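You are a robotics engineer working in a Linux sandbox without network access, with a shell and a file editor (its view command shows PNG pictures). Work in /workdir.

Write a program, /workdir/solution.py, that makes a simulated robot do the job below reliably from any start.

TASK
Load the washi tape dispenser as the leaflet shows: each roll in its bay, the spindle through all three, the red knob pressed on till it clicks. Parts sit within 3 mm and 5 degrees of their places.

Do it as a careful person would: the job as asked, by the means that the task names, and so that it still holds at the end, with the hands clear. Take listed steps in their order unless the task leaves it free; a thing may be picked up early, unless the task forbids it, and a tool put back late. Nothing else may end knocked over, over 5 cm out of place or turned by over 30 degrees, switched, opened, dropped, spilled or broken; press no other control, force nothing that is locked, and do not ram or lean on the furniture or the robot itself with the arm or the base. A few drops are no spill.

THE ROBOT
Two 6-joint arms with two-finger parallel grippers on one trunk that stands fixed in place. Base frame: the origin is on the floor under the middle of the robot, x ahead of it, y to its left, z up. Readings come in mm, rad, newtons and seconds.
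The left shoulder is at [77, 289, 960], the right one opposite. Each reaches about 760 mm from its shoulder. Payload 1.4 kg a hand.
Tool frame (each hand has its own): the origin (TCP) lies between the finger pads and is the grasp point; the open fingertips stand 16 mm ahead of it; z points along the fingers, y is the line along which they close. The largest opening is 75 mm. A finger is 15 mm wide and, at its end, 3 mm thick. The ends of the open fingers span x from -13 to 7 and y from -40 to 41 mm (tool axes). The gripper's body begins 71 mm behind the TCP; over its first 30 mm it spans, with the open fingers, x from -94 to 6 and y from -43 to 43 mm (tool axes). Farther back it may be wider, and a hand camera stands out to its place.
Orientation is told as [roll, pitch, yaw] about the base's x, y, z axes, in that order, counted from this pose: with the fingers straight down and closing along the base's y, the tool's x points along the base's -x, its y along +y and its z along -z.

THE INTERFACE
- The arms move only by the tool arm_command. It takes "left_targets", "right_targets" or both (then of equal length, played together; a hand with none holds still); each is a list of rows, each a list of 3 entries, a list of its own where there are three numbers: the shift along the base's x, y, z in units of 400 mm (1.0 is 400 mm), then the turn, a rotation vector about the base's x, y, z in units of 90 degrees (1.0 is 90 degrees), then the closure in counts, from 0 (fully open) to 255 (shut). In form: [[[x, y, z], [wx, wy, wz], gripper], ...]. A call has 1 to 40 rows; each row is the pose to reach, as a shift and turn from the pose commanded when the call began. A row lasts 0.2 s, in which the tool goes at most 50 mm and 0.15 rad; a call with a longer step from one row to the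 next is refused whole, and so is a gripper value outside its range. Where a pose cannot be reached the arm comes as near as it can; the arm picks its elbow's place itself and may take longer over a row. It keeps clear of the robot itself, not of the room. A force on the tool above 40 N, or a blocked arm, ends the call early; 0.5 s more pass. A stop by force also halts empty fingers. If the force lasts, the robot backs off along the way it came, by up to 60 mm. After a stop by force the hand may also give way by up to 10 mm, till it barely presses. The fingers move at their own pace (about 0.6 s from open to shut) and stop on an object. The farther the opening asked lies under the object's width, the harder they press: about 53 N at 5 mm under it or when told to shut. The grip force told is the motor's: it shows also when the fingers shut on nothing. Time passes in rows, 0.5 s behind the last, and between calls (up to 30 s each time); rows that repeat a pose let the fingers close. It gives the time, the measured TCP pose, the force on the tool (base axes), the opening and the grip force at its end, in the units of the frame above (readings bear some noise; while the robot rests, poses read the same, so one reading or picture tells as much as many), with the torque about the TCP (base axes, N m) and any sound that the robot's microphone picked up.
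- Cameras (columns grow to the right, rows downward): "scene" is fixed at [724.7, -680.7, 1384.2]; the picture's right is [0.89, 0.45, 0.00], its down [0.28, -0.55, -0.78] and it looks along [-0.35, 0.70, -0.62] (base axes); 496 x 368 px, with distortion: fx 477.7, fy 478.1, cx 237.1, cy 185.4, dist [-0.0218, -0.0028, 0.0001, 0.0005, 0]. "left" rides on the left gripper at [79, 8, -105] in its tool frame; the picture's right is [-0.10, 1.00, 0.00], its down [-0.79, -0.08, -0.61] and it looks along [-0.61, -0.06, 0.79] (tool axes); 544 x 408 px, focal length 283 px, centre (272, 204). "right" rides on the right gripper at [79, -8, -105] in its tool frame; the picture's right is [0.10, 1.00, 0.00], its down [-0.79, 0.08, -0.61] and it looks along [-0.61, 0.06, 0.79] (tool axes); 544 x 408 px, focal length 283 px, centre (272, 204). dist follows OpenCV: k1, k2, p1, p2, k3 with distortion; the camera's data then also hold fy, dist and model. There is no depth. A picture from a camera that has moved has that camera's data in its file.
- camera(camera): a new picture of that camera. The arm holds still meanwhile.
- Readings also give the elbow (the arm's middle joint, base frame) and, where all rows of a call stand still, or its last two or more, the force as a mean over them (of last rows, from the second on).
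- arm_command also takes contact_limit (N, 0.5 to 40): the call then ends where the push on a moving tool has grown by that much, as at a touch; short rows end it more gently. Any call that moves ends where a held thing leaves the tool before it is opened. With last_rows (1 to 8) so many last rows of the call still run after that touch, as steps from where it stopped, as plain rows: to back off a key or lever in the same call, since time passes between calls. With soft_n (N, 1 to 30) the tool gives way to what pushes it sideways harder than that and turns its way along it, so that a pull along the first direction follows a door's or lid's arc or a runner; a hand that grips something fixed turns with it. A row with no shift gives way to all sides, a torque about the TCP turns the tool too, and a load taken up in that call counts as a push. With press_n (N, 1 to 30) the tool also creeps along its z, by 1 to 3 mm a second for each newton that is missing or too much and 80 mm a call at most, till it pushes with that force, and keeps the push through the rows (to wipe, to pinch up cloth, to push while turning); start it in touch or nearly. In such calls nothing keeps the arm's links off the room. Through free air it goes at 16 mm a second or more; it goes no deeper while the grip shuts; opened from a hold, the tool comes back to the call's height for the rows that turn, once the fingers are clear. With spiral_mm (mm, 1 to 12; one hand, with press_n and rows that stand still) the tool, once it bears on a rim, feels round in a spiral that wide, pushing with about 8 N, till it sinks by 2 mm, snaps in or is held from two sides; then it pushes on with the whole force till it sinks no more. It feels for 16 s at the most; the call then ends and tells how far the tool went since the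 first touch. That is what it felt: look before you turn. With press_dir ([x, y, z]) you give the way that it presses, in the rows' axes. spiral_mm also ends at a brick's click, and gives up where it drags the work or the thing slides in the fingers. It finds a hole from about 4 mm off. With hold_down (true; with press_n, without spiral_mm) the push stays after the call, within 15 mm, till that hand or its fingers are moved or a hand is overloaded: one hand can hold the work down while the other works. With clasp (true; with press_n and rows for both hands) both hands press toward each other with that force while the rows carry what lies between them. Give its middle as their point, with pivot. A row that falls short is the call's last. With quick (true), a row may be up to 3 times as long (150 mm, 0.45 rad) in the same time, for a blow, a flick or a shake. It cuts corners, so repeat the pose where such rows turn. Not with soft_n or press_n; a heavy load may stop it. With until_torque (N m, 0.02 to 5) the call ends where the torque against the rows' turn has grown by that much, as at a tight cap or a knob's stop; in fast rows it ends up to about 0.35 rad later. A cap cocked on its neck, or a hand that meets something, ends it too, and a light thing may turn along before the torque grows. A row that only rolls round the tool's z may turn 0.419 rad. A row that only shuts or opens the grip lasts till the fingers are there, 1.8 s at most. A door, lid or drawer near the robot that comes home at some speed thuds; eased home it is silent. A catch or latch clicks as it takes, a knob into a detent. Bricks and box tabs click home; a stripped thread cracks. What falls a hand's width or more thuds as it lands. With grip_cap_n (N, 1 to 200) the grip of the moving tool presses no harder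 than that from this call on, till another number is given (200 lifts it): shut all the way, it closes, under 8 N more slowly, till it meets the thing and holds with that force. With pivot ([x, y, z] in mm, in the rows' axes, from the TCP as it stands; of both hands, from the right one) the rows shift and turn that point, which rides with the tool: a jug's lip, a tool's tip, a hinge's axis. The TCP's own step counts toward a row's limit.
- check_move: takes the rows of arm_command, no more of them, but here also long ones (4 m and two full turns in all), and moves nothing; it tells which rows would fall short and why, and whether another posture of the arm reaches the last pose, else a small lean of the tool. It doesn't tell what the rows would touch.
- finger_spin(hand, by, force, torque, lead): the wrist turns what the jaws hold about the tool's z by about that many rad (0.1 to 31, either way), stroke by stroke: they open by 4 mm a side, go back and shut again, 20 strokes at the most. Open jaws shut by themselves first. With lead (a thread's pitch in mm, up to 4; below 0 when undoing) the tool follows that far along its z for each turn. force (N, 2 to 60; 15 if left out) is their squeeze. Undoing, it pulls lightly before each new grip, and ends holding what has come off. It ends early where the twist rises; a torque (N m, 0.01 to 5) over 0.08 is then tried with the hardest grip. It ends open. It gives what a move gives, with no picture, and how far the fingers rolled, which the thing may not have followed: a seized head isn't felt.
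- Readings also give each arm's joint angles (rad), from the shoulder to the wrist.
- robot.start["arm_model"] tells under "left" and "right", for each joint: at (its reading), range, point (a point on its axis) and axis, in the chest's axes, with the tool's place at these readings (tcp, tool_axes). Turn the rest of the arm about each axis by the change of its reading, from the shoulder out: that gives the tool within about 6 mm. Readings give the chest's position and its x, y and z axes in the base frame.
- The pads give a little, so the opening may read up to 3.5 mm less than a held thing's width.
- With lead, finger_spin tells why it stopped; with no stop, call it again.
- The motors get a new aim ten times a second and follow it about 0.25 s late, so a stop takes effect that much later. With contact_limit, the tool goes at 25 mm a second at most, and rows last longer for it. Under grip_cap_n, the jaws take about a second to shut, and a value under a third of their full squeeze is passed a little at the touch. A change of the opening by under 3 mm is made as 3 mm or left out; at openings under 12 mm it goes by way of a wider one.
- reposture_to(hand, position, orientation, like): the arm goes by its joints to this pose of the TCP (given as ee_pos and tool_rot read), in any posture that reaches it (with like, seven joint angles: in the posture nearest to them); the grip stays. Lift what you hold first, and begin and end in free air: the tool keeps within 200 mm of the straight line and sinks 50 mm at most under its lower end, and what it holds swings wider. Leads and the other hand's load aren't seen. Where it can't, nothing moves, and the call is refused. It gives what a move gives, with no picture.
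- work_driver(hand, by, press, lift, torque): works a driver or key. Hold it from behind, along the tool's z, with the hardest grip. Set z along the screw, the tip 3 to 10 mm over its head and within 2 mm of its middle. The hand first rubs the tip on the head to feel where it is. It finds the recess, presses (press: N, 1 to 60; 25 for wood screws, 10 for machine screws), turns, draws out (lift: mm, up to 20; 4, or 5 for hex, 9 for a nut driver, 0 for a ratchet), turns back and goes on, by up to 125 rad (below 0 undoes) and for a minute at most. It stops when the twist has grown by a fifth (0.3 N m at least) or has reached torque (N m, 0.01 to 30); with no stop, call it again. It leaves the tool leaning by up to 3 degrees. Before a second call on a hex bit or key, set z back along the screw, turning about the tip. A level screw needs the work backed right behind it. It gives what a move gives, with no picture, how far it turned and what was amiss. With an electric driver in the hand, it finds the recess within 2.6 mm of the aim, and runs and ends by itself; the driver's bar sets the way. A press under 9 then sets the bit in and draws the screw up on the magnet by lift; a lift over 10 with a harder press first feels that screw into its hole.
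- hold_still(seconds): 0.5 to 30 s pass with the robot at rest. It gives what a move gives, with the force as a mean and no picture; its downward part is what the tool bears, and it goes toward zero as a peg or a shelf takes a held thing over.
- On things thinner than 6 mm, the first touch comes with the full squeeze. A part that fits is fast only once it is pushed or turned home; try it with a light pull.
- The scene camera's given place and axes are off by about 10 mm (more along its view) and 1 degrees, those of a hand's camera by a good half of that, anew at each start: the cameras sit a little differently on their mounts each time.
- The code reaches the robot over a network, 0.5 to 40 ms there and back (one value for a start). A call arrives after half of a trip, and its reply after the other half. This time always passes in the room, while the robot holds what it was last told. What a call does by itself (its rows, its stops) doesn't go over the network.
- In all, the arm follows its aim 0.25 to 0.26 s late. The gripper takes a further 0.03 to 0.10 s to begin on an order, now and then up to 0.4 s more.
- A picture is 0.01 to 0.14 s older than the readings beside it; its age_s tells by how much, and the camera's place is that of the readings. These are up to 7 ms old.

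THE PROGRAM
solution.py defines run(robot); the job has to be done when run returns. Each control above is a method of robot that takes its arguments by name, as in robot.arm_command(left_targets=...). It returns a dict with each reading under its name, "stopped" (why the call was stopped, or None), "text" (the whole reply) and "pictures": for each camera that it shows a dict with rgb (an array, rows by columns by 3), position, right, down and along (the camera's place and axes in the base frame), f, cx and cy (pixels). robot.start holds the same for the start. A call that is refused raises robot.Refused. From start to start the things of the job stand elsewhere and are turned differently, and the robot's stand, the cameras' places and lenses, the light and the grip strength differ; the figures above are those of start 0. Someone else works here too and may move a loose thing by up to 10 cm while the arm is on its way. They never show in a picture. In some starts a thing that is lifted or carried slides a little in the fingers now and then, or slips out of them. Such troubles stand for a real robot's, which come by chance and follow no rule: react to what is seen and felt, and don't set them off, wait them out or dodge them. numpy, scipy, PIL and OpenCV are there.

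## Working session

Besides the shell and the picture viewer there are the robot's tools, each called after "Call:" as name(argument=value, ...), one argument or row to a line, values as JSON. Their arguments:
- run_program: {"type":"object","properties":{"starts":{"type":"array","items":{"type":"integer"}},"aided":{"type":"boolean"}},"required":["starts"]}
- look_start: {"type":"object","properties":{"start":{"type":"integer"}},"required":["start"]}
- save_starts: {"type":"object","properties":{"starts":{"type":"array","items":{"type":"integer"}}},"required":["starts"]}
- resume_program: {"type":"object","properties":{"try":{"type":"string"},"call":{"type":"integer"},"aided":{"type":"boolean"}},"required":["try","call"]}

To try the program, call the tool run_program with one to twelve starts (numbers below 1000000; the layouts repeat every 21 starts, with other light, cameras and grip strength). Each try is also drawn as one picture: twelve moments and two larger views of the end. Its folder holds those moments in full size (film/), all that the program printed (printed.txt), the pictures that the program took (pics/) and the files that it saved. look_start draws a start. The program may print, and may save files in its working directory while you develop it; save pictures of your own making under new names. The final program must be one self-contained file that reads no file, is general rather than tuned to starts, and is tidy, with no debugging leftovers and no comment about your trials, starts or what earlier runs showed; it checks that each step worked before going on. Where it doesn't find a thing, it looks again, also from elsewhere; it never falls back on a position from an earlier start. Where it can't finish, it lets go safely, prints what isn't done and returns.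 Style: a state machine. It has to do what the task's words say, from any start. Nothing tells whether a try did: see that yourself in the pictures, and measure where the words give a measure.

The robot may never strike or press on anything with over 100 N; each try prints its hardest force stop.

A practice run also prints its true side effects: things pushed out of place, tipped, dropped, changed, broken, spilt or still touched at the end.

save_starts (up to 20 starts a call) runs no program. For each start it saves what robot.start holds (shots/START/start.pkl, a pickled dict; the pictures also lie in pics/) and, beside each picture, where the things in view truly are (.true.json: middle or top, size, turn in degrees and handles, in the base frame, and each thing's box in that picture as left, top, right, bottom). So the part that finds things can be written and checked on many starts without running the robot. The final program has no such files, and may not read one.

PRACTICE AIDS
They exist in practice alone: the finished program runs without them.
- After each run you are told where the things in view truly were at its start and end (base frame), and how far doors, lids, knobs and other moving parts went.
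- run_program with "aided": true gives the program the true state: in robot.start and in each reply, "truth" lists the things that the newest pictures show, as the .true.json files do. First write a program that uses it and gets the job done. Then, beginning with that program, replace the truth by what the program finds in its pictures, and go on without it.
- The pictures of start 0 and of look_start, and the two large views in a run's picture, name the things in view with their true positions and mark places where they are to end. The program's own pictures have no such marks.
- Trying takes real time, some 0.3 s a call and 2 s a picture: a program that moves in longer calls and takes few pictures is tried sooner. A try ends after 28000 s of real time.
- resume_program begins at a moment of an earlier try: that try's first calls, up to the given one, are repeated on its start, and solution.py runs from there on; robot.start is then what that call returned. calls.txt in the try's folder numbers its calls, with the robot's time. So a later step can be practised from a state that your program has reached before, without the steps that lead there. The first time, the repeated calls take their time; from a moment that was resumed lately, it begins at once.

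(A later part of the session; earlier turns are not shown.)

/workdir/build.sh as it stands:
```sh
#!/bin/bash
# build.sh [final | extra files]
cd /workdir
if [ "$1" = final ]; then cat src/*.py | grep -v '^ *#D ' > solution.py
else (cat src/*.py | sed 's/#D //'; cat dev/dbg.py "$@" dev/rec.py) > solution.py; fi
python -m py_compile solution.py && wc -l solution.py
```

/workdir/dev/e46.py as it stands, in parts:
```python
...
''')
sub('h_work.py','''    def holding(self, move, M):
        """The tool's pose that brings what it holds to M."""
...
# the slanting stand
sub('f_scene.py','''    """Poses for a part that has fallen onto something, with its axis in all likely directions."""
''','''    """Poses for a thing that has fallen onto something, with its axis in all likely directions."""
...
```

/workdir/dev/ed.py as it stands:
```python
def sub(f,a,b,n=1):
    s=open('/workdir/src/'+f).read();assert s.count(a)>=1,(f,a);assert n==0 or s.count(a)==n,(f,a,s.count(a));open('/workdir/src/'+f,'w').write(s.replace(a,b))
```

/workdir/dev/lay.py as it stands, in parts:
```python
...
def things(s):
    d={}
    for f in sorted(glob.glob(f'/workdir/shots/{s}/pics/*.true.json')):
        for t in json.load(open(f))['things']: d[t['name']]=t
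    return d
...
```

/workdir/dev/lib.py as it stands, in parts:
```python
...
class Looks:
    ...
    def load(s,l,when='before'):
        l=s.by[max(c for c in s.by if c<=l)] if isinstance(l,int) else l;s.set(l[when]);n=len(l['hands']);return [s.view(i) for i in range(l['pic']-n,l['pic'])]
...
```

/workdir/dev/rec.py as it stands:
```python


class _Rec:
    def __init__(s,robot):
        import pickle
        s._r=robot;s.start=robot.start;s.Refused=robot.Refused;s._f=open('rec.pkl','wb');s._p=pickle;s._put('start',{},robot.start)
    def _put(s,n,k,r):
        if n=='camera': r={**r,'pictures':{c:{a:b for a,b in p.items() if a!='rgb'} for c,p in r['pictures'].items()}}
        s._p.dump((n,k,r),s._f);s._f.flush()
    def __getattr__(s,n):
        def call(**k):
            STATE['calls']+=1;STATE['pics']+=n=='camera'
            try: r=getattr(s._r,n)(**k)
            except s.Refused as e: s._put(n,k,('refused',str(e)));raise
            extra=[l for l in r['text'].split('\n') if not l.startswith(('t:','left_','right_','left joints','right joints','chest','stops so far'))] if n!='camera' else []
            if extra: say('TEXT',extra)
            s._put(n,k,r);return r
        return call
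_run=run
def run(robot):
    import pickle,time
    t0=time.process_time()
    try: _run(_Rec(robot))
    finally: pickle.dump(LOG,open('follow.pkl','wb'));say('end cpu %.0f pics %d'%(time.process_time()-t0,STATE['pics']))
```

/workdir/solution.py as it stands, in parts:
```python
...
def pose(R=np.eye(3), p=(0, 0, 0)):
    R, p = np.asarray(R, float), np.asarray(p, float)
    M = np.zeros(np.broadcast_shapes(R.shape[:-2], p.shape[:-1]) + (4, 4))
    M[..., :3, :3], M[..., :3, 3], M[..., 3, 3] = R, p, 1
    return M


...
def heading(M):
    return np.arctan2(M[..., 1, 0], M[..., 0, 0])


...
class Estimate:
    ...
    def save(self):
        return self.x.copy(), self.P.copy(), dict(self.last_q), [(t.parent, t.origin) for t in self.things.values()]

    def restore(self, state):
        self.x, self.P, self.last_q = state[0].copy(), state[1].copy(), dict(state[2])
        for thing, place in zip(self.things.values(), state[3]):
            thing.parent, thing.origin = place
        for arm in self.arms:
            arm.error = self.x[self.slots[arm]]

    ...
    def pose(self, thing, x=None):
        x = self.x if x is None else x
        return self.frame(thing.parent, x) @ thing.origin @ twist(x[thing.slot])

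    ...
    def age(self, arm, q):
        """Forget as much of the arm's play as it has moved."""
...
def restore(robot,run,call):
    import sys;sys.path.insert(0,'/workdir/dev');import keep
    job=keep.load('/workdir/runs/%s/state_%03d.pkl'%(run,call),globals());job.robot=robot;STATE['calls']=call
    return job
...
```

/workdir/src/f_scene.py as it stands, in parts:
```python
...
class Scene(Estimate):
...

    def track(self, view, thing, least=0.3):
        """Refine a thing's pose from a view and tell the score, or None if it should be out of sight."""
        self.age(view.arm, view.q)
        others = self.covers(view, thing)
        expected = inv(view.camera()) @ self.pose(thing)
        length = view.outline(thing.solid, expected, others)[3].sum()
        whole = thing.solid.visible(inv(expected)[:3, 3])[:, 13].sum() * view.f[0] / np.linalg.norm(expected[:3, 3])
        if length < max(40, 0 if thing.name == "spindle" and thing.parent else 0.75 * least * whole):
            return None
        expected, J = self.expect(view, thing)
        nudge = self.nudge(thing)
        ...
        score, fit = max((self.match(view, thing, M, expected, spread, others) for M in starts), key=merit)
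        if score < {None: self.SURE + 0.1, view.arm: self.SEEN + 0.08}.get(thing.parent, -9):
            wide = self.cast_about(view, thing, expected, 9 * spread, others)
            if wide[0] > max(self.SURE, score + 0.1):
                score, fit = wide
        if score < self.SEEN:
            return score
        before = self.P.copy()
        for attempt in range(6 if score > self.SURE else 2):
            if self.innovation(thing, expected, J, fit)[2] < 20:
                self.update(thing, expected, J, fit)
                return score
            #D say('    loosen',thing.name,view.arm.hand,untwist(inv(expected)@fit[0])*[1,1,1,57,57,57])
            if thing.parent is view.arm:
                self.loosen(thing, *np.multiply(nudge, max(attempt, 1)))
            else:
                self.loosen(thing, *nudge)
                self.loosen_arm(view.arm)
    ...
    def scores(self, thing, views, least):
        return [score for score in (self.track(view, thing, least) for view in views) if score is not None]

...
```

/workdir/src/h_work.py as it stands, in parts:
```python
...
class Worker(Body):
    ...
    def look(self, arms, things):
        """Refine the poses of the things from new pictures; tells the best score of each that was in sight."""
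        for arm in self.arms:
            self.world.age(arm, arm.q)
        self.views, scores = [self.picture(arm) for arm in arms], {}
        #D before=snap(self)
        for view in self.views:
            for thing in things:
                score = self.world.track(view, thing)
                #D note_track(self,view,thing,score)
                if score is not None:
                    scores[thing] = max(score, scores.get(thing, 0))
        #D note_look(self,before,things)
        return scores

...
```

```bash
cd /workdir/dev; export OMP_NUM_THREADS=1 OPENBLAS_NUM_THREADS=1; cat > e48.py <<'E'
from ed import sub
sub('f_scene.py','''    def track(self, view, thing, least=0.3):
        """Refine a thing's pose from a view and tell the score, or None if it should be out of sight."""
''','''    def track(self, view, thing, least=0.3, rival=0.0):
        """Refine a thing's pose from a view and tell the score, or None if it should be out of sight.
        A poor fit can't overrule a better one that was made at the same moment, with the score `rival`."""
''')
sub('f_scene.py','''        for attempt in range(6 if score > self.SURE else 2):
''','''        for attempt in range(6 if score > self.SURE else 1 if score < rival and thing.parent is None else 2):
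''')
sub('h_work.py','''self.world.track(view, thing)
''','''self.world.track(view, thing, rival=scores.get(thing, 0))
''')
E
PYTHONPATH=.:$PYTHONPATH python e48.py; cat > t47b.py <<'E'
from lib import *
L=Looks('047_181');w=L.w;sp=w.things['spindle']
V=L.load(228);sc=0
for v in V:
    s=w.track(v,sp,rival=sc);sc=max(sc,s);print(s,heading(w.pose(sp))*57)
S=w.save();V=L.load(233);w.restore(S)
for a in L.arms: w.age(a,a.q)
print(w.track(V[0],sp),heading(w.pose(sp))*57)
E
python t47b.py; cat p4.py; cd ..; ./build.sh final; awk 'length>120' solution.py | wc -l
```

```text
0.5071190149214603 89.8017461444031
0 89.8017461444031
0.47986568912407146 89.85863528956986
# simulated planning on all layouts
from lib import *
W=worlds();STATE['out']=open(os.devnull,'w')
def f(M): return '(%d,%d,%d)'%(M[0,3],M[1,3],heading(M)/DEG)
ks=eval(sys.argv[1])
for k in ks:
    E=W[k];T=E.things;t0=time.time();s=f'{k}: {f(E.pose(E.stand))}';sh=Counter()
    for t in T.values(): t.handled=False
    for step in range(16):
        part=next((p for p in list(T.values())[1:] if not E.loaded(p)),None)
        if part is None: break
        m=E.next_move(part,sh)
        if m is None: s+=' STUCK '+part.name;break
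        if m.loads:
            s+=f' {m.thing.name[:3]}:{m.arm.hand[0]}{m.ease:.1f}'+'*'*int(m.arm.side*m.end[0,0]<0);E.put(m.thing,E.pose(E.stand)@m.end,(1,1,1),(0,0,0),E.stand)
            if m.thing.name=='knob':
                l,r=E.arms;S=E.pose(E.stand);ql=l.joints(S@m.end@m.grip);b=E.regrip(T['spindle'],[ql]);qr=r.joints(S@b.end@b.grip);s+=' back %.1f'%b.ease
                for a,q,G,sg in((l,ql,m.grip,1),(r,qr,b.grip,-1)):
                    a.q=q;a.reading=a.motor_pose(q);a.push_point=inv(G)[:3,3];s+=" room %.2f"%a.room(q+a.strain(q,25*sg*S[:3,0],a.push_point))
        else:
            s+=f' [{m.thing.name} {m.arm.hand[0]}{m.ease:.1f} {f(m.end)}]';E.lay(m.thing,m.end,1,.1);sh[m.thing]+=1
    print(s,'%.0fs'%(time.time()-t0),flush=True)
2365 solution.py
0
```

```bash
cd /workdir; rm -rf /tmp/src_048; cp -r src /tmp/src_048; ./build.sh
```

```text
2444 solution.py
```

Call:
run_program(
  starts=[184,185,186,187,188,189,190,191,192,193,194,195],
)

```text
start 184: the program ran to its end; ended at 484 s after 315 calls; force stops 0; side effects: none; picture: runs/048_start184/film.png
truly, at the start (base frame, mm): dispenser stand middle [508.0, 17.0, 772.0], turned -53.0 degrees; teal washi roll middle [445.0, 131.0, 750.0], turned -125.0 degrees; pink washi roll middle [386.0, 177.0, 748.0], turned -131.0 degrees; yellow washi roll middle [280.0, 9.0, 753.0], turned 57.0 degrees; spindle middle [574.0, -175.0, 764.0], turned -47.0 degrees; red end knob middle [629.0, -130.0, 749.0], turned 56.0 degrees; spindle rest middle [578.0, -180.0, 752.0], turned -47.0 degrees; dispenser leaflet middle [625.0, 139.0, 880.0], turned -47.0 degrees
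truly, at the end (base frame, mm): dispenser stand middle [501.0, -2.0, 772.0], turned -40.0 degrees; teal washi roll middle [486.0, 22.0, 783.0], turned 50.0 degrees; pink washi roll middle [505.0, 6.0, 783.0], turned -130.0 degrees; yellow washi roll middle [526.0, -11.0, 783.0], turned 50.0 degrees; spindle middle [509.0, 3.0, 783.0], turned -130.0 degrees; red end knob middle [461.0, 44.0, 783.0], turned -130.0 degrees; spindle rest middle [578.0, -180.0, 752.0], turned -48.0 degrees; dispenser leaflet middle [625.0, 139.0, 880.0], turned -47.0 degrees

start 185: the program ran to its end; ended at 448 s after 279 calls; force stops 0; side effects: none; picture: runs/048_start185/film.png
truly, at the start (base frame, mm): dispenser stand middle [567.0, -43.0, 772.0], turned -87.0 degrees; teal washi roll middle [566.0, -228.0, 750.0], turned 133.0 degrees; pink washi roll middle [566.0, 125.0, 748.0], turned 86.0 degrees; yellow washi roll middle [460.0, 42.0, 753.0], turned -44.0 degrees; spindle middle [451.0, -77.0, 764.0], turned -76.0 degrees; red end knob middle [469.0, 116.0, 749.0], turned -176.0 degrees; red-wheeled roller middle [490.0, -401.0, 767.0], turned 60.0 degrees; bearing block middle [467.0, -560.0, 752.0], turned -90.0 degrees; bearing block middle [467.0, -620.0, 752.0], turned -90.0 degrees; roller rest middle [522.0, -390.0, 754.0], turned -90.0 degrees; plain fluted roller middle [554.0, -390.0, 767.0], turned 42.0 degrees; feed plate middle [497.0, -750.0, 750.0], turned -90.0 degrees
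truly, at the end (base frame, mm): dispenser stand middle [560.0, -20.0, 772.0], turned -90.0 degrees; teal washi roll middle [569.0, 7.0, 783.0], turned -180.0 degrees; pink washi roll middle [569.0, -18.0, 783.0], turned 0.0 degrees; yellow washi roll middle [569.0, -45.0, 783.0], turned -180.0 degrees; spindle middle [569.0, -23.0, 783.0], turned -180.0 degrees; red end knob middle [569.0, 41.0, 783.0], turned -180.0 degrees; red-wheeled roller middle [490.0, -401.0, 767.0], turned 60.0 degrees; roller rest middle [522.0, -390.0, 754.0], turned -90.0 degrees; plain fluted roller middle [554.0, -390.0, 767.0], turned 42.0 degrees; spindle rest middle [452.0, -83.0, 752.0], turned -77.0 degrees; bearing block middle [467.0, -560.0, 752.0], turned -90.0 degrees; bearing block middle [467.0, -620.0, 752.0], turned -90.0 degrees

start 186: the program ran to its end; ended at 500 s after 309 calls; force stops 0; side effects: none; picture: runs/048_start186/film.png
truly, at the start (base frame, mm): dispenser stand middle [554.0, -10.0, 772.0], turned -44.0 degrees; teal washi roll middle [384.0, 41.0, 750.0], turned -157.0 degrees; pink washi roll middle [403.0, 155.0, 748.0], turned -46.0 degrees; yellow washi roll middle [431.0, -56.0, 753.0], turned 168.0 degrees; spindle middle [535.0, -142.0, 764.0], turned -66.0 degrees; red end knob middle [356.0, 112.0, 749.0], turned -22.0 degrees; spindle rest middle [538.0, -148.0, 752.0], turned -66.0 degrees; dispenser leaflet middle [652.0, 129.0, 880.0], turned -45.0 degrees
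truly, at the end (base frame, mm): dispenser stand middle [482.0, 63.0, 772.0], turned -50.0 degrees; teal washi roll middle [470.0, 90.0, 783.0], turned -140.0 degrees; pink washi roll middle [487.0, 71.0, 783.0], turned 40.0 degrees; yellow washi roll middle [503.0, 51.0, 783.0], turned -140.0 degrees; spindle middle [490.0, 67.0, 783.0], turned -140.0 degrees; red end knob middle [449.0, 115.0, 783.0], turned 40.0 degrees; spindle rest middle [538.0, -148.0, 752.0], turned -66.0 degrees; dispenser leaflet middle [652.0, 129.0, 880.0], turned -45.0 degrees
fetch: the stand isn't where it was

start 187: the program ran to its end; ended at 433 s after 285 calls; force stops 0; side effects: none; picture: runs/048_start187/film.png
truly, at the start (base frame, mm): dispenser stand middle [572.0, 46.0, 772.0], turned -49.0 degrees; teal washi roll middle [414.0, 177.0, 750.0], turned 179.0 degrees; pink washi roll middle [337.0, 96.0, 748.0], turned -144.0 degrees; yellow washi roll middle [419.0, 47.0, 753.0], turned 70.0 degrees; spindle middle [490.0, -83.0, 764.0], turned -41.0 degrees; red end knob middle [497.0, 149.0, 749.0], turned 178.0 degrees; spindle rest middle [494.0, -87.0, 752.0], turned -41.0 degrees; dispenser leaflet middle [677.0, 159.0, 880.0], turned -46.0 degrees
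truly, at the end (base frame, mm): dispenser stand middle [541.0, 20.0, 772.0], turned -51.0 degrees; teal washi roll middle [531.0, 47.0, 783.0], turned -141.0 degrees; pink washi roll middle [546.0, 27.0, 783.0], turned -141.0 degrees; yellow washi roll middle [563.0, 7.0, 783.0], turned -141.0 degrees; spindle middle [550.0, 23.0, 783.0], turned -141.0 degrees; red end knob middle [510.0, 72.0, 783.0], turned -141.0 degrees; spindle rest middle [493.0, -88.0, 752.0], turned -42.0 degrees; dispenser leaflet middle [677.0, 159.0, 880.0], turned -46.0 degrees

start 188: the program ran to its end; ended at 509 s after 302 calls; force stops 0; side effects: none; picture: runs/048_start188/film.png
truly, at the start (base frame, mm): dispenser stand middle [553.0, 0.0, 772.0], turned -43.0 degrees; teal washi roll middle [435.0, 80.0, 750.0], turned -53.0 degrees; pink washi roll middle [366.0, 159.0, 748.0], turned 11.0 degrees; yellow washi roll middle [404.0, -17.0, 753.0], turned -66.0 degrees; spindle middle [517.0, -154.0, 764.0], turned -36.0 degrees; red end knob middle [579.0, -121.0, 749.0], turned 0.0 degrees; dispenser leaflet middle [689.0, 95.0, 880.0], turned -44.0 degrees; spindle rest middle [522.0, -158.0, 752.0], turned -36.0 degrees
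truly, at the end (base frame, mm): dispenser stand middle [542.0, 3.0, 772.0], turned -50.0 degrees; teal washi roll middle [531.0, 30.0, 783.0], turned 40.0 degrees; pink washi roll middle [548.0, 10.0, 783.0], turned 40.0 degrees; yellow washi roll middle [564.0, -10.0, 783.0], turned 40.0 degrees; spindle middle [551.0, 7.0, 783.0], turned -140.0 degrees; red end knob middle [510.0, 55.0, 783.0], turned 40.0 degrees; spindle rest middle [521.0, -158.0, 752.0], turned -37.0 degrees
fetch: the teal isn't where it was expected

start 189: the program ran to its end; ended at 454 s after 275 calls; force stops 0; side effects: none; picture: runs/048_start189/film.png
truly, at the start (base frame, mm): dispenser stand middle [545.0, -85.0, 772.0], turned -52.0 degrees; teal washi roll middle [451.0, 3.0, 750.0], turned -26.0 degrees; pink washi roll middle [401.0, 122.0, 748.0], turned 96.0 degrees; yellow washi roll middle [342.0, -7.0, 753.0], turned 59.0 degrees; spindle middle [544.0, -234.0, 764.0], turned -43.0 degrees; red end knob middle [421.0, -163.0, 749.0], turned 37.0 degrees; spindle rest middle [549.0, -238.0, 752.0], turned -43.0 degrees; dispenser leaflet middle [652.0, 58.0, 880.0], turned -45.0 degrees
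truly, at the end (base frame, mm): dispenser stand middle [542.0, -75.0, 772.0], turned -49.0 degrees; teal washi roll middle [531.0, -49.0, 783.0], turned 41.0 degrees; pink washi roll middle [548.0, -68.0, 783.0], turned -139.0 degrees; yellow washi roll middle [565.0, -87.0, 783.0], turned 41.0 degrees; spindle middle [550.0, -71.0, 783.0], turned -139.0 degrees; red end knob middle [509.0, -23.0, 783.0], turned -139.0 degrees; spindle rest middle [548.0, -239.0, 752.0], turned -43.0 degrees

start 190: the program ran to its end; ended at 482 s after 283 calls; force stops 0; side effects: none; picture: runs/048_start190/film.png
truly, at the start (base frame, mm): dispenser stand middle [508.0, -29.0, 772.0], turned -38.0 degrees; teal washi roll middle [352.0, 34.0, 750.0], turned -59.0 degrees; pink washi roll middle [379.0, 129.0, 748.0], turned 174.0 degrees; yellow washi roll middle [381.0, -64.0, 753.0], turned -102.0 degrees; spindle middle [464.0, -190.0, 764.0], turned -52.0 degrees; red end knob middle [607.0, -107.0, 749.0], turned -175.0 degrees; spindle rest middle [468.0, -194.0, 752.0], turned -52.0 degrees; dispenser leaflet middle [637.0, 71.0, 880.0], turned -43.0 degrees
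truly, at the end (base frame, mm): dispenser stand middle [500.0, -54.0, 772.0], turned -40.0 degrees; teal washi roll middle [484.0, -29.0, 783.0], turned 50.0 degrees; pink washi roll middle [503.0, -45.0, 783.0], turned -130.0 degrees; yellow washi roll middle [524.0, -62.0, 783.0], turned 50.0 degrees; spindle middle [508.0, -49.0, 783.0], turned -129.0 degrees; red end knob middle [459.0, -9.0, 783.0], turned -129.0 degrees; spindle rest middle [468.0, -194.0, 752.0], turned -51.0 degrees; dispenser leaflet middle [637.0, 71.0, 880.0], turned -43.0 degrees
fetch: the knob isn't where it was expected

start 191: the program ran to its end; ended at 428 s after 272 calls; force stops 0; side effects: none; picture: runs/048_start191/film.png
truly, at the start (base frame, mm): dispenser stand middle [510.0, 124.0, 772.0], turned -51.0 degrees; teal washi roll middle [275.0, 114.0, 750.0], turned 42.0 degrees; pink washi roll middle [432.0, 57.0, 748.0], turned 37.0 degrees; yellow washi roll middle [363.0, 145.0, 753.0], turned -105.0 degrees; spindle middle [532.0, -48.0, 764.0], turned -47.0 degrees; red end knob middle [644.0, 26.0, 749.0], turned 21.0 degrees; dispenser leaflet middle [617.0, 235.0, 880.0], turned -45.0 degrees; spindle rest middle [536.0, -52.0, 752.0], turned -47.0 degrees
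truly, at the end (base frame, mm): dispenser stand middle [510.0, 125.0, 772.0], turned -51.0 degrees; teal washi roll middle [499.0, 152.0, 783.0], turned 39.0 degrees; pink washi roll middle [515.0, 132.0, 783.0], turned 39.0 degrees; yellow washi roll middle [532.0, 112.0, 783.0], turned 39.0 degrees; spindle middle [518.0, 128.0, 783.0], turned -141.0 degrees; red end knob middle [478.0, 177.0, 783.0], turned -141.0 degrees; dispenser leaflet middle [617.0, 235.0, 880.0], turned -45.0 degrees; spindle rest middle [536.0, -52.0, 752.0], turned -48.0 degrees

start 192: the program ran to its end; ended at 399 s after 250 calls; force stops 0; side effects: none; picture: runs/048_start192/film.png
truly, at the start (base frame, mm): dispenser stand middle [587.0, 23.0, 772.0], turned -61.0 degrees; teal washi roll middle [354.0, 124.0, 750.0], turned -56.0 degrees; pink washi roll middle [433.0, 219.0, 748.0], turned -170.0 degrees; yellow washi roll middle [374.0, 30.0, 753.0], turned -135.0 degrees; spindle middle [517.0, -75.0, 764.0], turned -56.0 degrees; red end knob middle [448.0, 3.0, 749.0], turned -129.0 degrees; spindle rest middle [521.0, -80.0, 752.0], turned -56.0 degrees; dispenser leaflet middle [652.0, 200.0, 880.0], turned -45.0 degrees
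truly, at the end (base frame, mm): dispenser stand middle [499.0, 60.0, 772.0], turned -40.0 degrees; teal washi roll middle [483.0, 85.0, 783.0], turned 50.0 degrees; pink washi roll middle [502.0, 68.0, 783.0], turned -130.0 degrees; yellow washi roll middle [522.0, 52.0, 783.0], turned 50.0 degrees; spindle middle [506.0, 65.0, 783.0], turned -130.0 degrees; red end knob middle [458.0, 106.0, 783.0], turned 50.0 degrees; spindle rest middle [520.0, -80.0, 752.0], turned -57.0 degrees; dispenser leaflet middle [652.0, 200.0, 880.0], turned -45.0 degrees

start 193: the program ran to its end; ended at 424 s after 268 calls; force stops 0; side effects: none; picture: runs/048_start193/film.png
truly, at the start (base frame, mm): dispenser stand middle [557.0, -25.0, 772.0], turned -58.0 degrees; teal washi roll middle [346.0, 5.0, 750.0], turned 155.0 degrees; pink washi roll middle [302.0, 69.0, 748.0], turned 50.0 degrees; yellow washi roll middle [466.0, 107.0, 753.0], turned -58.0 degrees; spindle middle [532.0, -171.0, 764.0], turned -49.0 degrees; red end knob middle [452.0, -65.0, 749.0], turned -117.0 degrees; spindle rest middle [536.0, -176.0, 752.0], turned -49.0 degrees; dispenser leaflet middle [659.0, 119.0, 880.0], turned -45.0 degrees
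truly, at the end (base frame, mm): dispenser stand middle [516.0, 3.0, 772.0], turned -39.0 degrees; teal washi roll middle [500.0, 27.0, 783.0], turned -129.0 degrees; pink washi roll middle [520.0, 11.0, 783.0], turned -129.0 degrees; yellow washi roll middle [540.0, -5.0, 783.0], turned 51.0 degrees; spindle middle [523.0, 8.0, 783.0], turned -129.0 degrees; red end knob middle [475.0, 48.0, 783.0], turned 51.0 degrees; spindle rest middle [535.0, -176.0, 752.0], turned -49.0 degrees; dispenser leaflet middle [659.0, 119.0, 880.0], turned -45.0 degrees

start 194: the program ran to its end; ended at 479 s after 288 calls; force stops 0; side effects: none; picture: runs/048_start194/film.png
truly, at the start (base frame, mm): dispenser stand middle [561.0, -11.0, 772.0], turned 140.0 degrees; teal washi roll middle [423.0, 81.0, 750.0], turned -91.0 degrees; pink washi roll middle [303.0, 52.0, 748.0], turned 150.0 degrees; yellow washi roll middle [378.0, 16.0, 753.0], turned 126.0 degrees; spindle middle [540.0, -171.0, 764.0], turned -59.0 degrees; red end knob middle [461.0, -99.0, 749.0], turned 152.0 degrees; spindle rest middle [543.0, -176.0, 752.0], turned -59.0 degrees; dispenser leaflet middle [652.0, 129.0, 880.0], turned -45.0 degrees; red-wheeled roller middle [701.0, -291.0, 767.0], turned 105.0 degrees; roller rest middle [716.0, -260.0, 754.0], turned -45.0 degrees; plain fluted roller middle [738.0, -238.0, 767.0], turned 87.0 degrees
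truly, at the end (base frame, mm): dispenser stand middle [518.0, -18.0, 772.0], turned -50.0 degrees; teal washi roll middle [506.0, 9.0, 783.0], turned 40.0 degrees; pink washi roll middle [523.0, -11.0, 783.0], turned 41.0 degrees; yellow washi roll middle [540.0, -31.0, 783.0], turned 40.0 degrees; spindle middle [526.0, -14.0, 783.0], turned -140.0 degrees; red end knob middle [485.0, 34.0, 783.0], turned -140.0 degrees; spindle rest middle [542.0, -176.0, 752.0], turned -59.0 degrees; dispenser leaflet middle [652.0, 129.0, 880.0], turned -45.0 degrees

start 195: the program ran to its end; ended at 470 s after 290 calls; force stops 0; side effects: none; picture: runs/048_start195/film.png
truly, at the start (base frame, mm): dispenser stand middle [571.0, -173.0, 772.0], turned -19.0 degrees; teal washi roll middle [490.0, -43.0, 750.0], turned -15.0 degrees; pink washi roll middle [408.0, 6.0, 748.0], turned -126.0 degrees; yellow washi roll middle [388.0, -149.0, 753.0], turned 53.0 degrees; spindle middle [528.0, -306.0, 764.0], turned -40.0 degrees; red end knob middle [314.0, -76.0, 749.0], turned -144.0 degrees; spindle rest middle [533.0, -310.0, 752.0], turned -40.0 degrees; dispenser leaflet middle [652.0, -12.0, 880.0], turned -45.0 degrees
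truly, at the end (base frame, mm): dispenser stand middle [540.0, -164.0, 772.0], turned -60.0 degrees; teal washi roll middle [534.0, -135.0, 783.0], turned 30.0 degrees; pink washi roll middle [547.0, -158.0, 783.0], turned 30.0 degrees; yellow washi roll middle [560.0, -180.0, 783.0], turned -150.0 degrees; spindle middle [549.0, -161.0, 783.0], turned -150.0 degrees; red end knob middle [518.0, -106.0, 783.0], turned 30.0 degrees; spindle rest middle [532.0, -310.0, 752.0], turned -40.0 degrees
fetch: the stand isn't where it was expected
```

```bash
cd /workdir; dev/sum.sh 048 | sed -E 's/\{[a-z]+ [0-9.]+\}//g; s/ +/ /g' | grep -v "^ tea" | cut -c1-170
```

```text
--- 048_start184
9 stand left 1.7 [500. 0.]
37 teal left 2.3 load~~~..... rel[-0.6 -0. 1.]
85 pink left 1.6 load.... rel[0.7 0.5 4.5]
129 yellow left 1.4 load~... rel[-0. -1.1 1.2]
164 spindle right 1.6 load.. i102/0:-0.7 i85/1.0:-7.3 i55/0:-0.7 i20/0:2.1 i0/1.0:-0.3
215 knob right 1.7 [460. -80.]
240 knob left 2.0 load..... eng2.5:-0.7 p20 <299 'heard: snap']>
--- 048_start185
9 stand right 1.7 [560. -20.]
33 teal right 0.7 load~..... rel[-0.3 1.5 3.5]
84 pink left 1.2 load ~~~~~.... rel[-0.1 0. 3.7]
132 yellow right 1.7 load..~. rel[-0.2 0.3 1.2]
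174 spindle right 2.2 load.. i102/0:-0.5 i85/1.0:-2.1 i55/0:-0.5 i20/0:0.4 i0/1.0:-1.
220 knob left 1.8 load... eng2.5:-2.0 p20 <263 'heard: snap']>
--- 048_start186
9 stand right 1.7 [480. 80.]
39 teal left 1.9 load (43l sta-0.12) (43r sta0.24) !!43 the stand isn't where it was!! 
50 stand left 1.7 [480. 60.]
77 teal left 1.5 load~~... rel[-0.4 0. 1.9]
110 pink left 1.3 load~~... rel[0.4 -0.1 4.1]
147 yellow left 1.5 load... rel[-0.5 0.4 1.8]
188 spindle right 1.9 load.. i102/0:5.9 i102/1.0:-3.7 i85/1.0:10.1 i85/2.0:-13.6 i55/0:-0.3 i20/0:1.2 (236l spi0.30) i0/1.0:7.3 (239l spi0.22) i0/2.0:-1.6
244 knob left 2.2 load ..... eng2.5:0.7 p20 <293 'heard: snap']>
--- 048_start187
9 stand left 1.7 [540. 20.]
32 teal left 1.1 load~~.... rel[-0.8 -0.9 1.1]
73 pink left 1.5 load~..... rel[-0.1 -0. 3.6]
121 yellow left 1.6 load~..... rel[0.1 -0.4 0.4]
167 spindle right 1.6 load~....~ i102/0:-0.6 i85/1.0:-6.1 i55/0:0.3 i20/0:-0.5 i0/1.0:-1.1
228 knob left 1.7 load.. eng2.5:-1.1 p20 <269 'heard: snap']>
--- 048_start188
9 stand right 1.7 [540. 0.]
34 teal left 0.7 load (38l tea-0.25) !!38 the teal isn't where it was expected!! 
45 teal left 1.7 [400. 100.]
65 teal left 1.8 load~... rel[-0.6 1.5 1.7]
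97 pink left 1.5 load~.... rel[0.9 -0.2 3.6]
135 yellow left 1.6 load~... rel[-1. -0.7 0.8]
171 spindle right 1.6 load~.~.. i102/0:2. i85/1.0:-8.6 i55/0:2. i20/0:3.3 i20/1.0:-1.8 i0/1.0:-0.2
223 knob right 1.7 [480. -100.]
243 knob left 2.0 load~.. eng2.5:-0.8 p20 <286 'heard: snap']>
--- 048_start189
9 stand right 1.7 [540. -80.]
32 teal left 0.7 load~... rel[-0.4 1. 1.7]
64 pink left 0.8 load~.... rel[1.1 -0.4 5.5]
108 yellow left 1.6 load... rel[0.2 -0.9 2.5]
148 spindle right 1.4 load.. i102/0:-0.6 i85/1.0:-3.7 i55/0:0.8 i20/0:2. i0/1.0:7.7 i0/2.0:-1.
193 knob left 1.7 [440. -100.]
219 knob left 2.0 load~ (222r tea0.34)~... eng2.5:0.1 p20 <259 'heard: snap']>
--- 048_start190
9 stand right 1.7 [500. -60.]
33 teal left 1.9 load~~... rel[-0.6 1.1 2.]
71 pink left 1.6 load~~... rel[-0.7 0.2 2.]
103 yellow left 1.1 load~ ... rel[-0.2 -0.1 1.3]
140 spindle right 1.7 load.. i102/0:0.9 i85/1.0:-6.6 i55/0:1. i20/0:2.1 (184l spi0.33) i0/1.0:2.1
189 knob right 1.7 [440. 20.]~
211 knob left 1.6 load (215l kno-0.18) !!215 the knob isn't where it was expected!! 
228 knob left 2.3 load~~... eng2.5:1.5 p20 <267 'heard: snap']>
--- 048_start191
9 teal left 2.1 load ... rel[-0.2 0.7 1.3]
51 pink left 1.5 load... rel[0.1 -0.2 2.8]
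95 yellow left 1.5 load ~.... rel[0.8 1.2 1.7]
136 spindle right 1.7 load... i102/0:0.4 i85/1.0:-5.9 i55/0:0.7~ i20/0:1.4 i0/1.0:9.2 i0/2.0:-0.4
192 knob left 0.4 [500. 20.]
214 knob left 2.0 load.... eng2.5:-0.7 p20 <256 'heard: snap']>
--- 048_start192
9 stand left 1.7 [500. 60.] 
33 teal left 2.3 load~... rel[-0.7 0.6 0.7]
68 pink left 1.5 load... rel[0.9 0.4 4.6]
102 yellow left 1.3 load... rel[-0.4 -0. 0.3]
138 spindle right 1.6 load~... i102/0:1. i85/1.0:-6.3 i55/0:1. i20/0:1.5 i0/1.0:3.2 i0/2.0:-1.4
196 knob left 2.0 load~~.. eng2.5:0.3 p20 <234 'heard: snap']>
--- 048_start193
9 stand right 1.7 [520. 0.]
36 teal left 1.8 load~~... rel[0.7 -1. 2.8]
74 pink left 1.7 load~..... rel[1.1 0.3 7.4]. rel[0.6 0.4 8.]
129 yellow left 1.5 load~~~... rel[-0.4 -0.5 2.1]
163 spindle right 1.6 load.. i102/0:1.5 i85/1.0:-6.8 i55/0:1.6 i20/0:2.6 i20/1.0:-3.1 i0/1.0:1.3
211 knob left 2.2 load ~~~... eng2.5:0.3 p20 <252 'heard: snap']>
--- 048_start194
9 stand right 1.7 [520. -20.]
33 stand left 1.7 [520. -20.]~
58 teal left 1.0 load~~~... rel[-0.7 -0.3 1.6]
92 pink left 1.5 load~... rel[0.8 0. 4.5]
129 yellow left 1.4 load ... rel[-0.2 -1.6 1.7]
165 spindle right 1.7 load (169l yel0.34)~.~... i102/0:-0.3 i85/1.0:-8.5 i55/0:0.8 i20/0:2. (215l spi0.25) i0/1.0:1.4
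220 knob left 1.3 load~... eng2.5:8.4.. eng2:-0.5 p20 <272 'heard: snap']>
--- 048_start195
9 stand right 1.7 [540. -160.] (13r sta-0.08) (13l sta0.10) !!13 the stand isn't where it was expected!! 
19 stand right 1.7 [540. -160.]
46 teal left 0.7 load~... rel[-0.8 -0.3 0.3]
87 pink left 1.0 load~.... rel[1.2 0.1 2.]
131 yellow left 1.3 load~..... rel[-0.2 0.5 3.3]
183 spindle right 1.8 load.. i102/0:-0.4 i85/1.0:-6.3 i55/0:0.4 i20/0:-0.3 i0/1.0:2.1
228 knob left 1.1 load~.. eng2.5:-0.8 p20 <274 'heard: snap']>
```

```bash
cd /workdir/dev; cat meas.py; python meas.py <<'E'
184 501 -2 -40 486 22 783 50 505 6 783 -130 526 -11 783 50 509 3 783 -130 461 44 783 -130
185 560 -20 -90 569 7 783 -180 569 -18 783 0 569 -45 783 -180 569 -23 783 -180 569 41 783 -180
186 482 63 -50 470 90 783 -140 487 71 783 40 503 51 783 -140 490 67 783 -140 449 115 783 40
187 541 20 -51 531 47 783 -141 546 27 783 -141 563 7 783 -141 550 23 783 -141 510 72 783 -141
188 542 3 -50 531 30 783 40 548 10 783 40 564 -10 783 40 551 7 783 -140 510 55 783 40
189 542 -75 -49 531 -49 783 41 548 -68 783 -139 565 -87 783 41 550 -71 783 -139 509 -23 783 -139
190 500 -54 -40 484 -29 783 50 503 -45 783 -130 524 -62 783 50 508 -49 783 -129 459 -9 783 -129
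191 510 125 -51 499 152 783 39 515 132 783 39 532 112 783 39 518 128 783 -141 478 177 783 -141
192 499 60 -40 483 85 783 50 502 68 783 -130 522 52 783 50 506 65 783 -130 458 106 783 50
193 516 3 -39 500 27 783 -129 520 11 783 -129 540 -5 783 51 523 8 783 -129 475 48 783 51
194 518 -18 -50 506 9 783 40 523 -11 783 41 540 -31 783 40 526 -14 783 -140 485 34 783 -140
195 540 -164 -60 534 -135 783 30 547 -158 783 30 560 -180 783 -150 549 -161 783 -150 518 -106 783 30
E
```

```text
# stdin rows: start  stand x y turn  then 5 x (x y z turn)
import sys,numpy as np
want=[-27,-2.5,24.5,2.5,-61]
for l in sys.stdin:
    v=[float(x) for x in l.split()]
    if not v: continue
    k,sx,sy,a=v[:4];P=np.array(v[4:]).reshape(5,4);c,s=np.cos(np.radians(a)),np.sin(np.radians(a))
    d=P[:,:2]-[sx,sy];x=d@[c,s]-want;y=d@[-s,c]-9;z=P[:,2]-783;t=(P[:,3]-a)%180-90
    print(int(k),'mm',np.sqrt(x*x+y*y+z*z).round(1),'along',x.round(1),'deg',t)
184 mm [0.3 0.5 0.5 0.4 0.9] along [0.1 0.4 0.4 0.4 0.8] deg [0. 0. 0. 0. 0.]
185 mm [0.  0.5 0.5 0.5 0. ] along [0.  0.5 0.5 0.5 0. ] deg [0. 0. 0. 0. 0.]
186 mm [1.6 0.4 1.9 0.5 0.9] along [-1.4 -0.4 -1.8 -0.4 -0. ] deg [0. 0. 0. 0. 0.]
187 mm [0.4 0.7 0.6 0.8 1.1] along [-0.3  0.2 -0.6  0.8  1.1] deg [0. 0. 0. 0. 0.]
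188 mm [0.8 1.  0.6 0.5 0.6] along [-0.8  1.  -0.4  0.2  0.6] deg [0. 0. 0. 0. 0.]
189 mm [0.3 1.2 0.6 0.4 0.2] along [ 0.2  1.2 -0.4 -0.3  0.1] deg [0. 0. 0. 0. 0.]
190 mm [1.3 1.  1.  0.4 1.1] along [-1.3 -1.  -1.   0.4  0.7] deg [0. 0. 0. 1. 1.]
191 mm [1.1 0.7 0.6 0.9 1.2] along [-0.9  0.2 -0.6  0.2  0.5] deg [0. 0. 0. 0. 0.]
192 mm [1.3 1.  1.8 0.8 0.1] along [-1.3 -0.3 -1.7 -0.4  0. ] deg [0. 0. 0. 0. 0.]
193 mm [0.7 0.6 0.8 0.7 0.8] along [-0.5  0.6 -0.8 -0.2  0.8] deg [0. 0. 0. 0. 0.]
194 mm [1.6 0.8 0.6 0.5 0.9] along [-1.4  0.4 -0.4 -0.4 -0. ] deg [0. 1. 0. 0. 0.]
195 mm [1.2 0.8 0.7 0.7 1. ] along [-1.1  0.8 -0.6 -0.6 -0.2] deg [0. 0. 0. 0. 0.]
```

```bash
cd /workdir; ./build.sh final; diff /tmp/final_044.py solution.py | grep '^[<>]' | cut -c1-130; awk 'length>120' solution.py | wc -l; grep -n "open(\|#D\|say(\|truth" solution.py; python -m pyflakes solution.py 2>&1 | head -5; cp solution.py /tmp/final_049.py
```

```text
2365 solution.py
<     """Poses for a part that has fallen onto something, with its axis in all likely directions."""
>     """Poses for a thing that has fallen onto something, with its axis in all likely directions."""
>     if name == "stand":
>         return np.array(resting_poses(name)[0])
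<     def track(self, view, thing, least=0.3):
<         """Refine a thing's pose from a view and tell the score, or None if it should be out of sight."""
>     def track(self, view, thing, least=0.3, rival=0.0):
>         """Refine a thing's pose from a view and tell the score, or None if it should be out of sight.
>         A poor fit can't overrule a better one that was made at the same moment, with the score `rival`."""
<         for attempt in range(6 if score > self.SURE else 2):
>         for attempt in range(6 if score > self.SURE else 1 if score < rival and thing.parent is None else 2):
<         """A fallen thing that touches the stand belongs to that."""
<         if self.parted(thing, self.stand) < 5:
>         """A fallen part that touches the stand belongs to that."""
>         if thing is not self.stand and self.parted(thing, self.stand) < 5:
<         if may_have_fallen and self.stand.origin is not None:
>         if may_have_fallen and thing is self.stand:
>             found += self.findings(thing, views, thing.lost, 10)
>         elif may_have_fallen and self.stand.origin is not None:
>     @property
>     def hold(self):
>         """The grip as it has turned out, while the thing is in the hand."""
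>         place = self.thing.origin
>         return inv(place if self.thing.name == "stand" else spun(place, inv(self.grip)[:3, 1]))
> 
<         G = inv(spun(move.thing.origin, inv(move.grip)[:3, 1]))
<         return self.loading(move.arm, move.thing, G, self.pose(self.stand), {})[0] > -0.3
>         return self.loading(move.arm, move.thing, move.hold, self.pose(self.stand), {})[0] > -0.3
<         ease, spin = self.taking(arm, thing, move.grip, places, {})
>         ease, spin = self.taking(arm, thing, move.hold, places, {})
>     def askew(self):
>         """Whether the stand has come to lie on something."""
>         return self.stand in self.known() and not self.stand.parent and self.pose(self.stand)[2, 2] < np.cos(3 * DEG)
> 
<         if self.prospect({self.stand: goal, **dict.fromkeys(blockers)}) - 0.3 * len(blockers) < now + 0.4:
>         then = self.prospect({self.stand: goal, **dict.fromkeys(blockers)}) - 0.3 * len(blockers)
>         if then < now + 0.4 or not blockers and farness(goal, self.pose(self.stand)) < 9:
>     def righting(self):
>         """A move that takes the stand off what it has fallen onto, to a free place on its lower side."""
>         M = self.pose(self.stand)
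>         places = self.free_places(self.stand, pose(about(2, heading(M) + np.arange(-30, 31, 15) * DEG)), {})
>         return self.stand_move(places[farness(places, shift(*50 * unit(M[:2, 2]), 0) @ M).argmin()])
> 
>         if part is self.stand:
>             return self.righting()
<                 score = self.world.track(view, thing)
>                 score = self.world.track(view, thing, rival=scores.get(thing, 0))
>     def descend(self, arm, M, goal, within):
>         """Glide to a pose on the way down to `goal`. If that fails, plans keep off the goal from now on."""
>         try:
>             self.glide(arm, M, within=within)
>         except (Changed, Stopped):
>             self.world.failed.append(goal)
>             raise
> 
<             try:
<                 self.glide(arm, tool(height), within=within)
<             except (Changed, Stopped):
<                 world.failed.append(tool(0))
<                 raise
>             self.descend(arm, tool(height), tool(0), within)
<     def holding(self, move, M):
<         """The tool's pose that brings what it holds to M."""
<         place = move.thing.origin
<         return M @ inv(place if move.thing is self.stand else spun(place, inv(move.grip)[:3, 1]))
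< 
<         return self.holding(move, self.world.pose(self.stand) @ place)
>         """The tool's pose that brings what it holds to a place in the stand's frame."""
>         return self.world.pose(self.stand) @ place @ move.hold
<             M = self.holding(move, pose(move.end[:3, :3], [*move.end[:2, 3], height]))
>             M = pose(move.end[:3, :3], [*move.end[:2, 3], height]) @ move.hold
<         self.glide(arm, tool(10), within=2)
>         self.descend(arm, tool(10), tool(0), 2)
<         return [move.arm.joints(self.holding(move, M)) for M in circling(now, goal, radius, nod)]
>         return [move.arm.joints(M @ move.hold) for M in circling(now, goal, radius, nod)]
<         part = next((p for p in self.parts if not self.done(p)), None)
>         part = self.stand if world.askew() else next((p for p in self.parts if not self.done(p)), None)
<         """Where nothing else works, lower what a hand holds till it meets something, and let go."""
>         """Where nothing else works, lower what a hand holds over the table till it meets something, and let go."""
>             with suppress(Changed, Stopped):
>                 self.go(arm, world.aside(arm))
<             touch = np.argmax(world.ease_at(arm, path, arm.width, {load: None}, load) < 0)
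>             centres, radii, _ = world.spheres(arm, path, arm.width, load)
>             touch = np.argmax((world.distance(centres, {load: None}) < radii).any(1))
0
python3.13: No module named pyflakes
```

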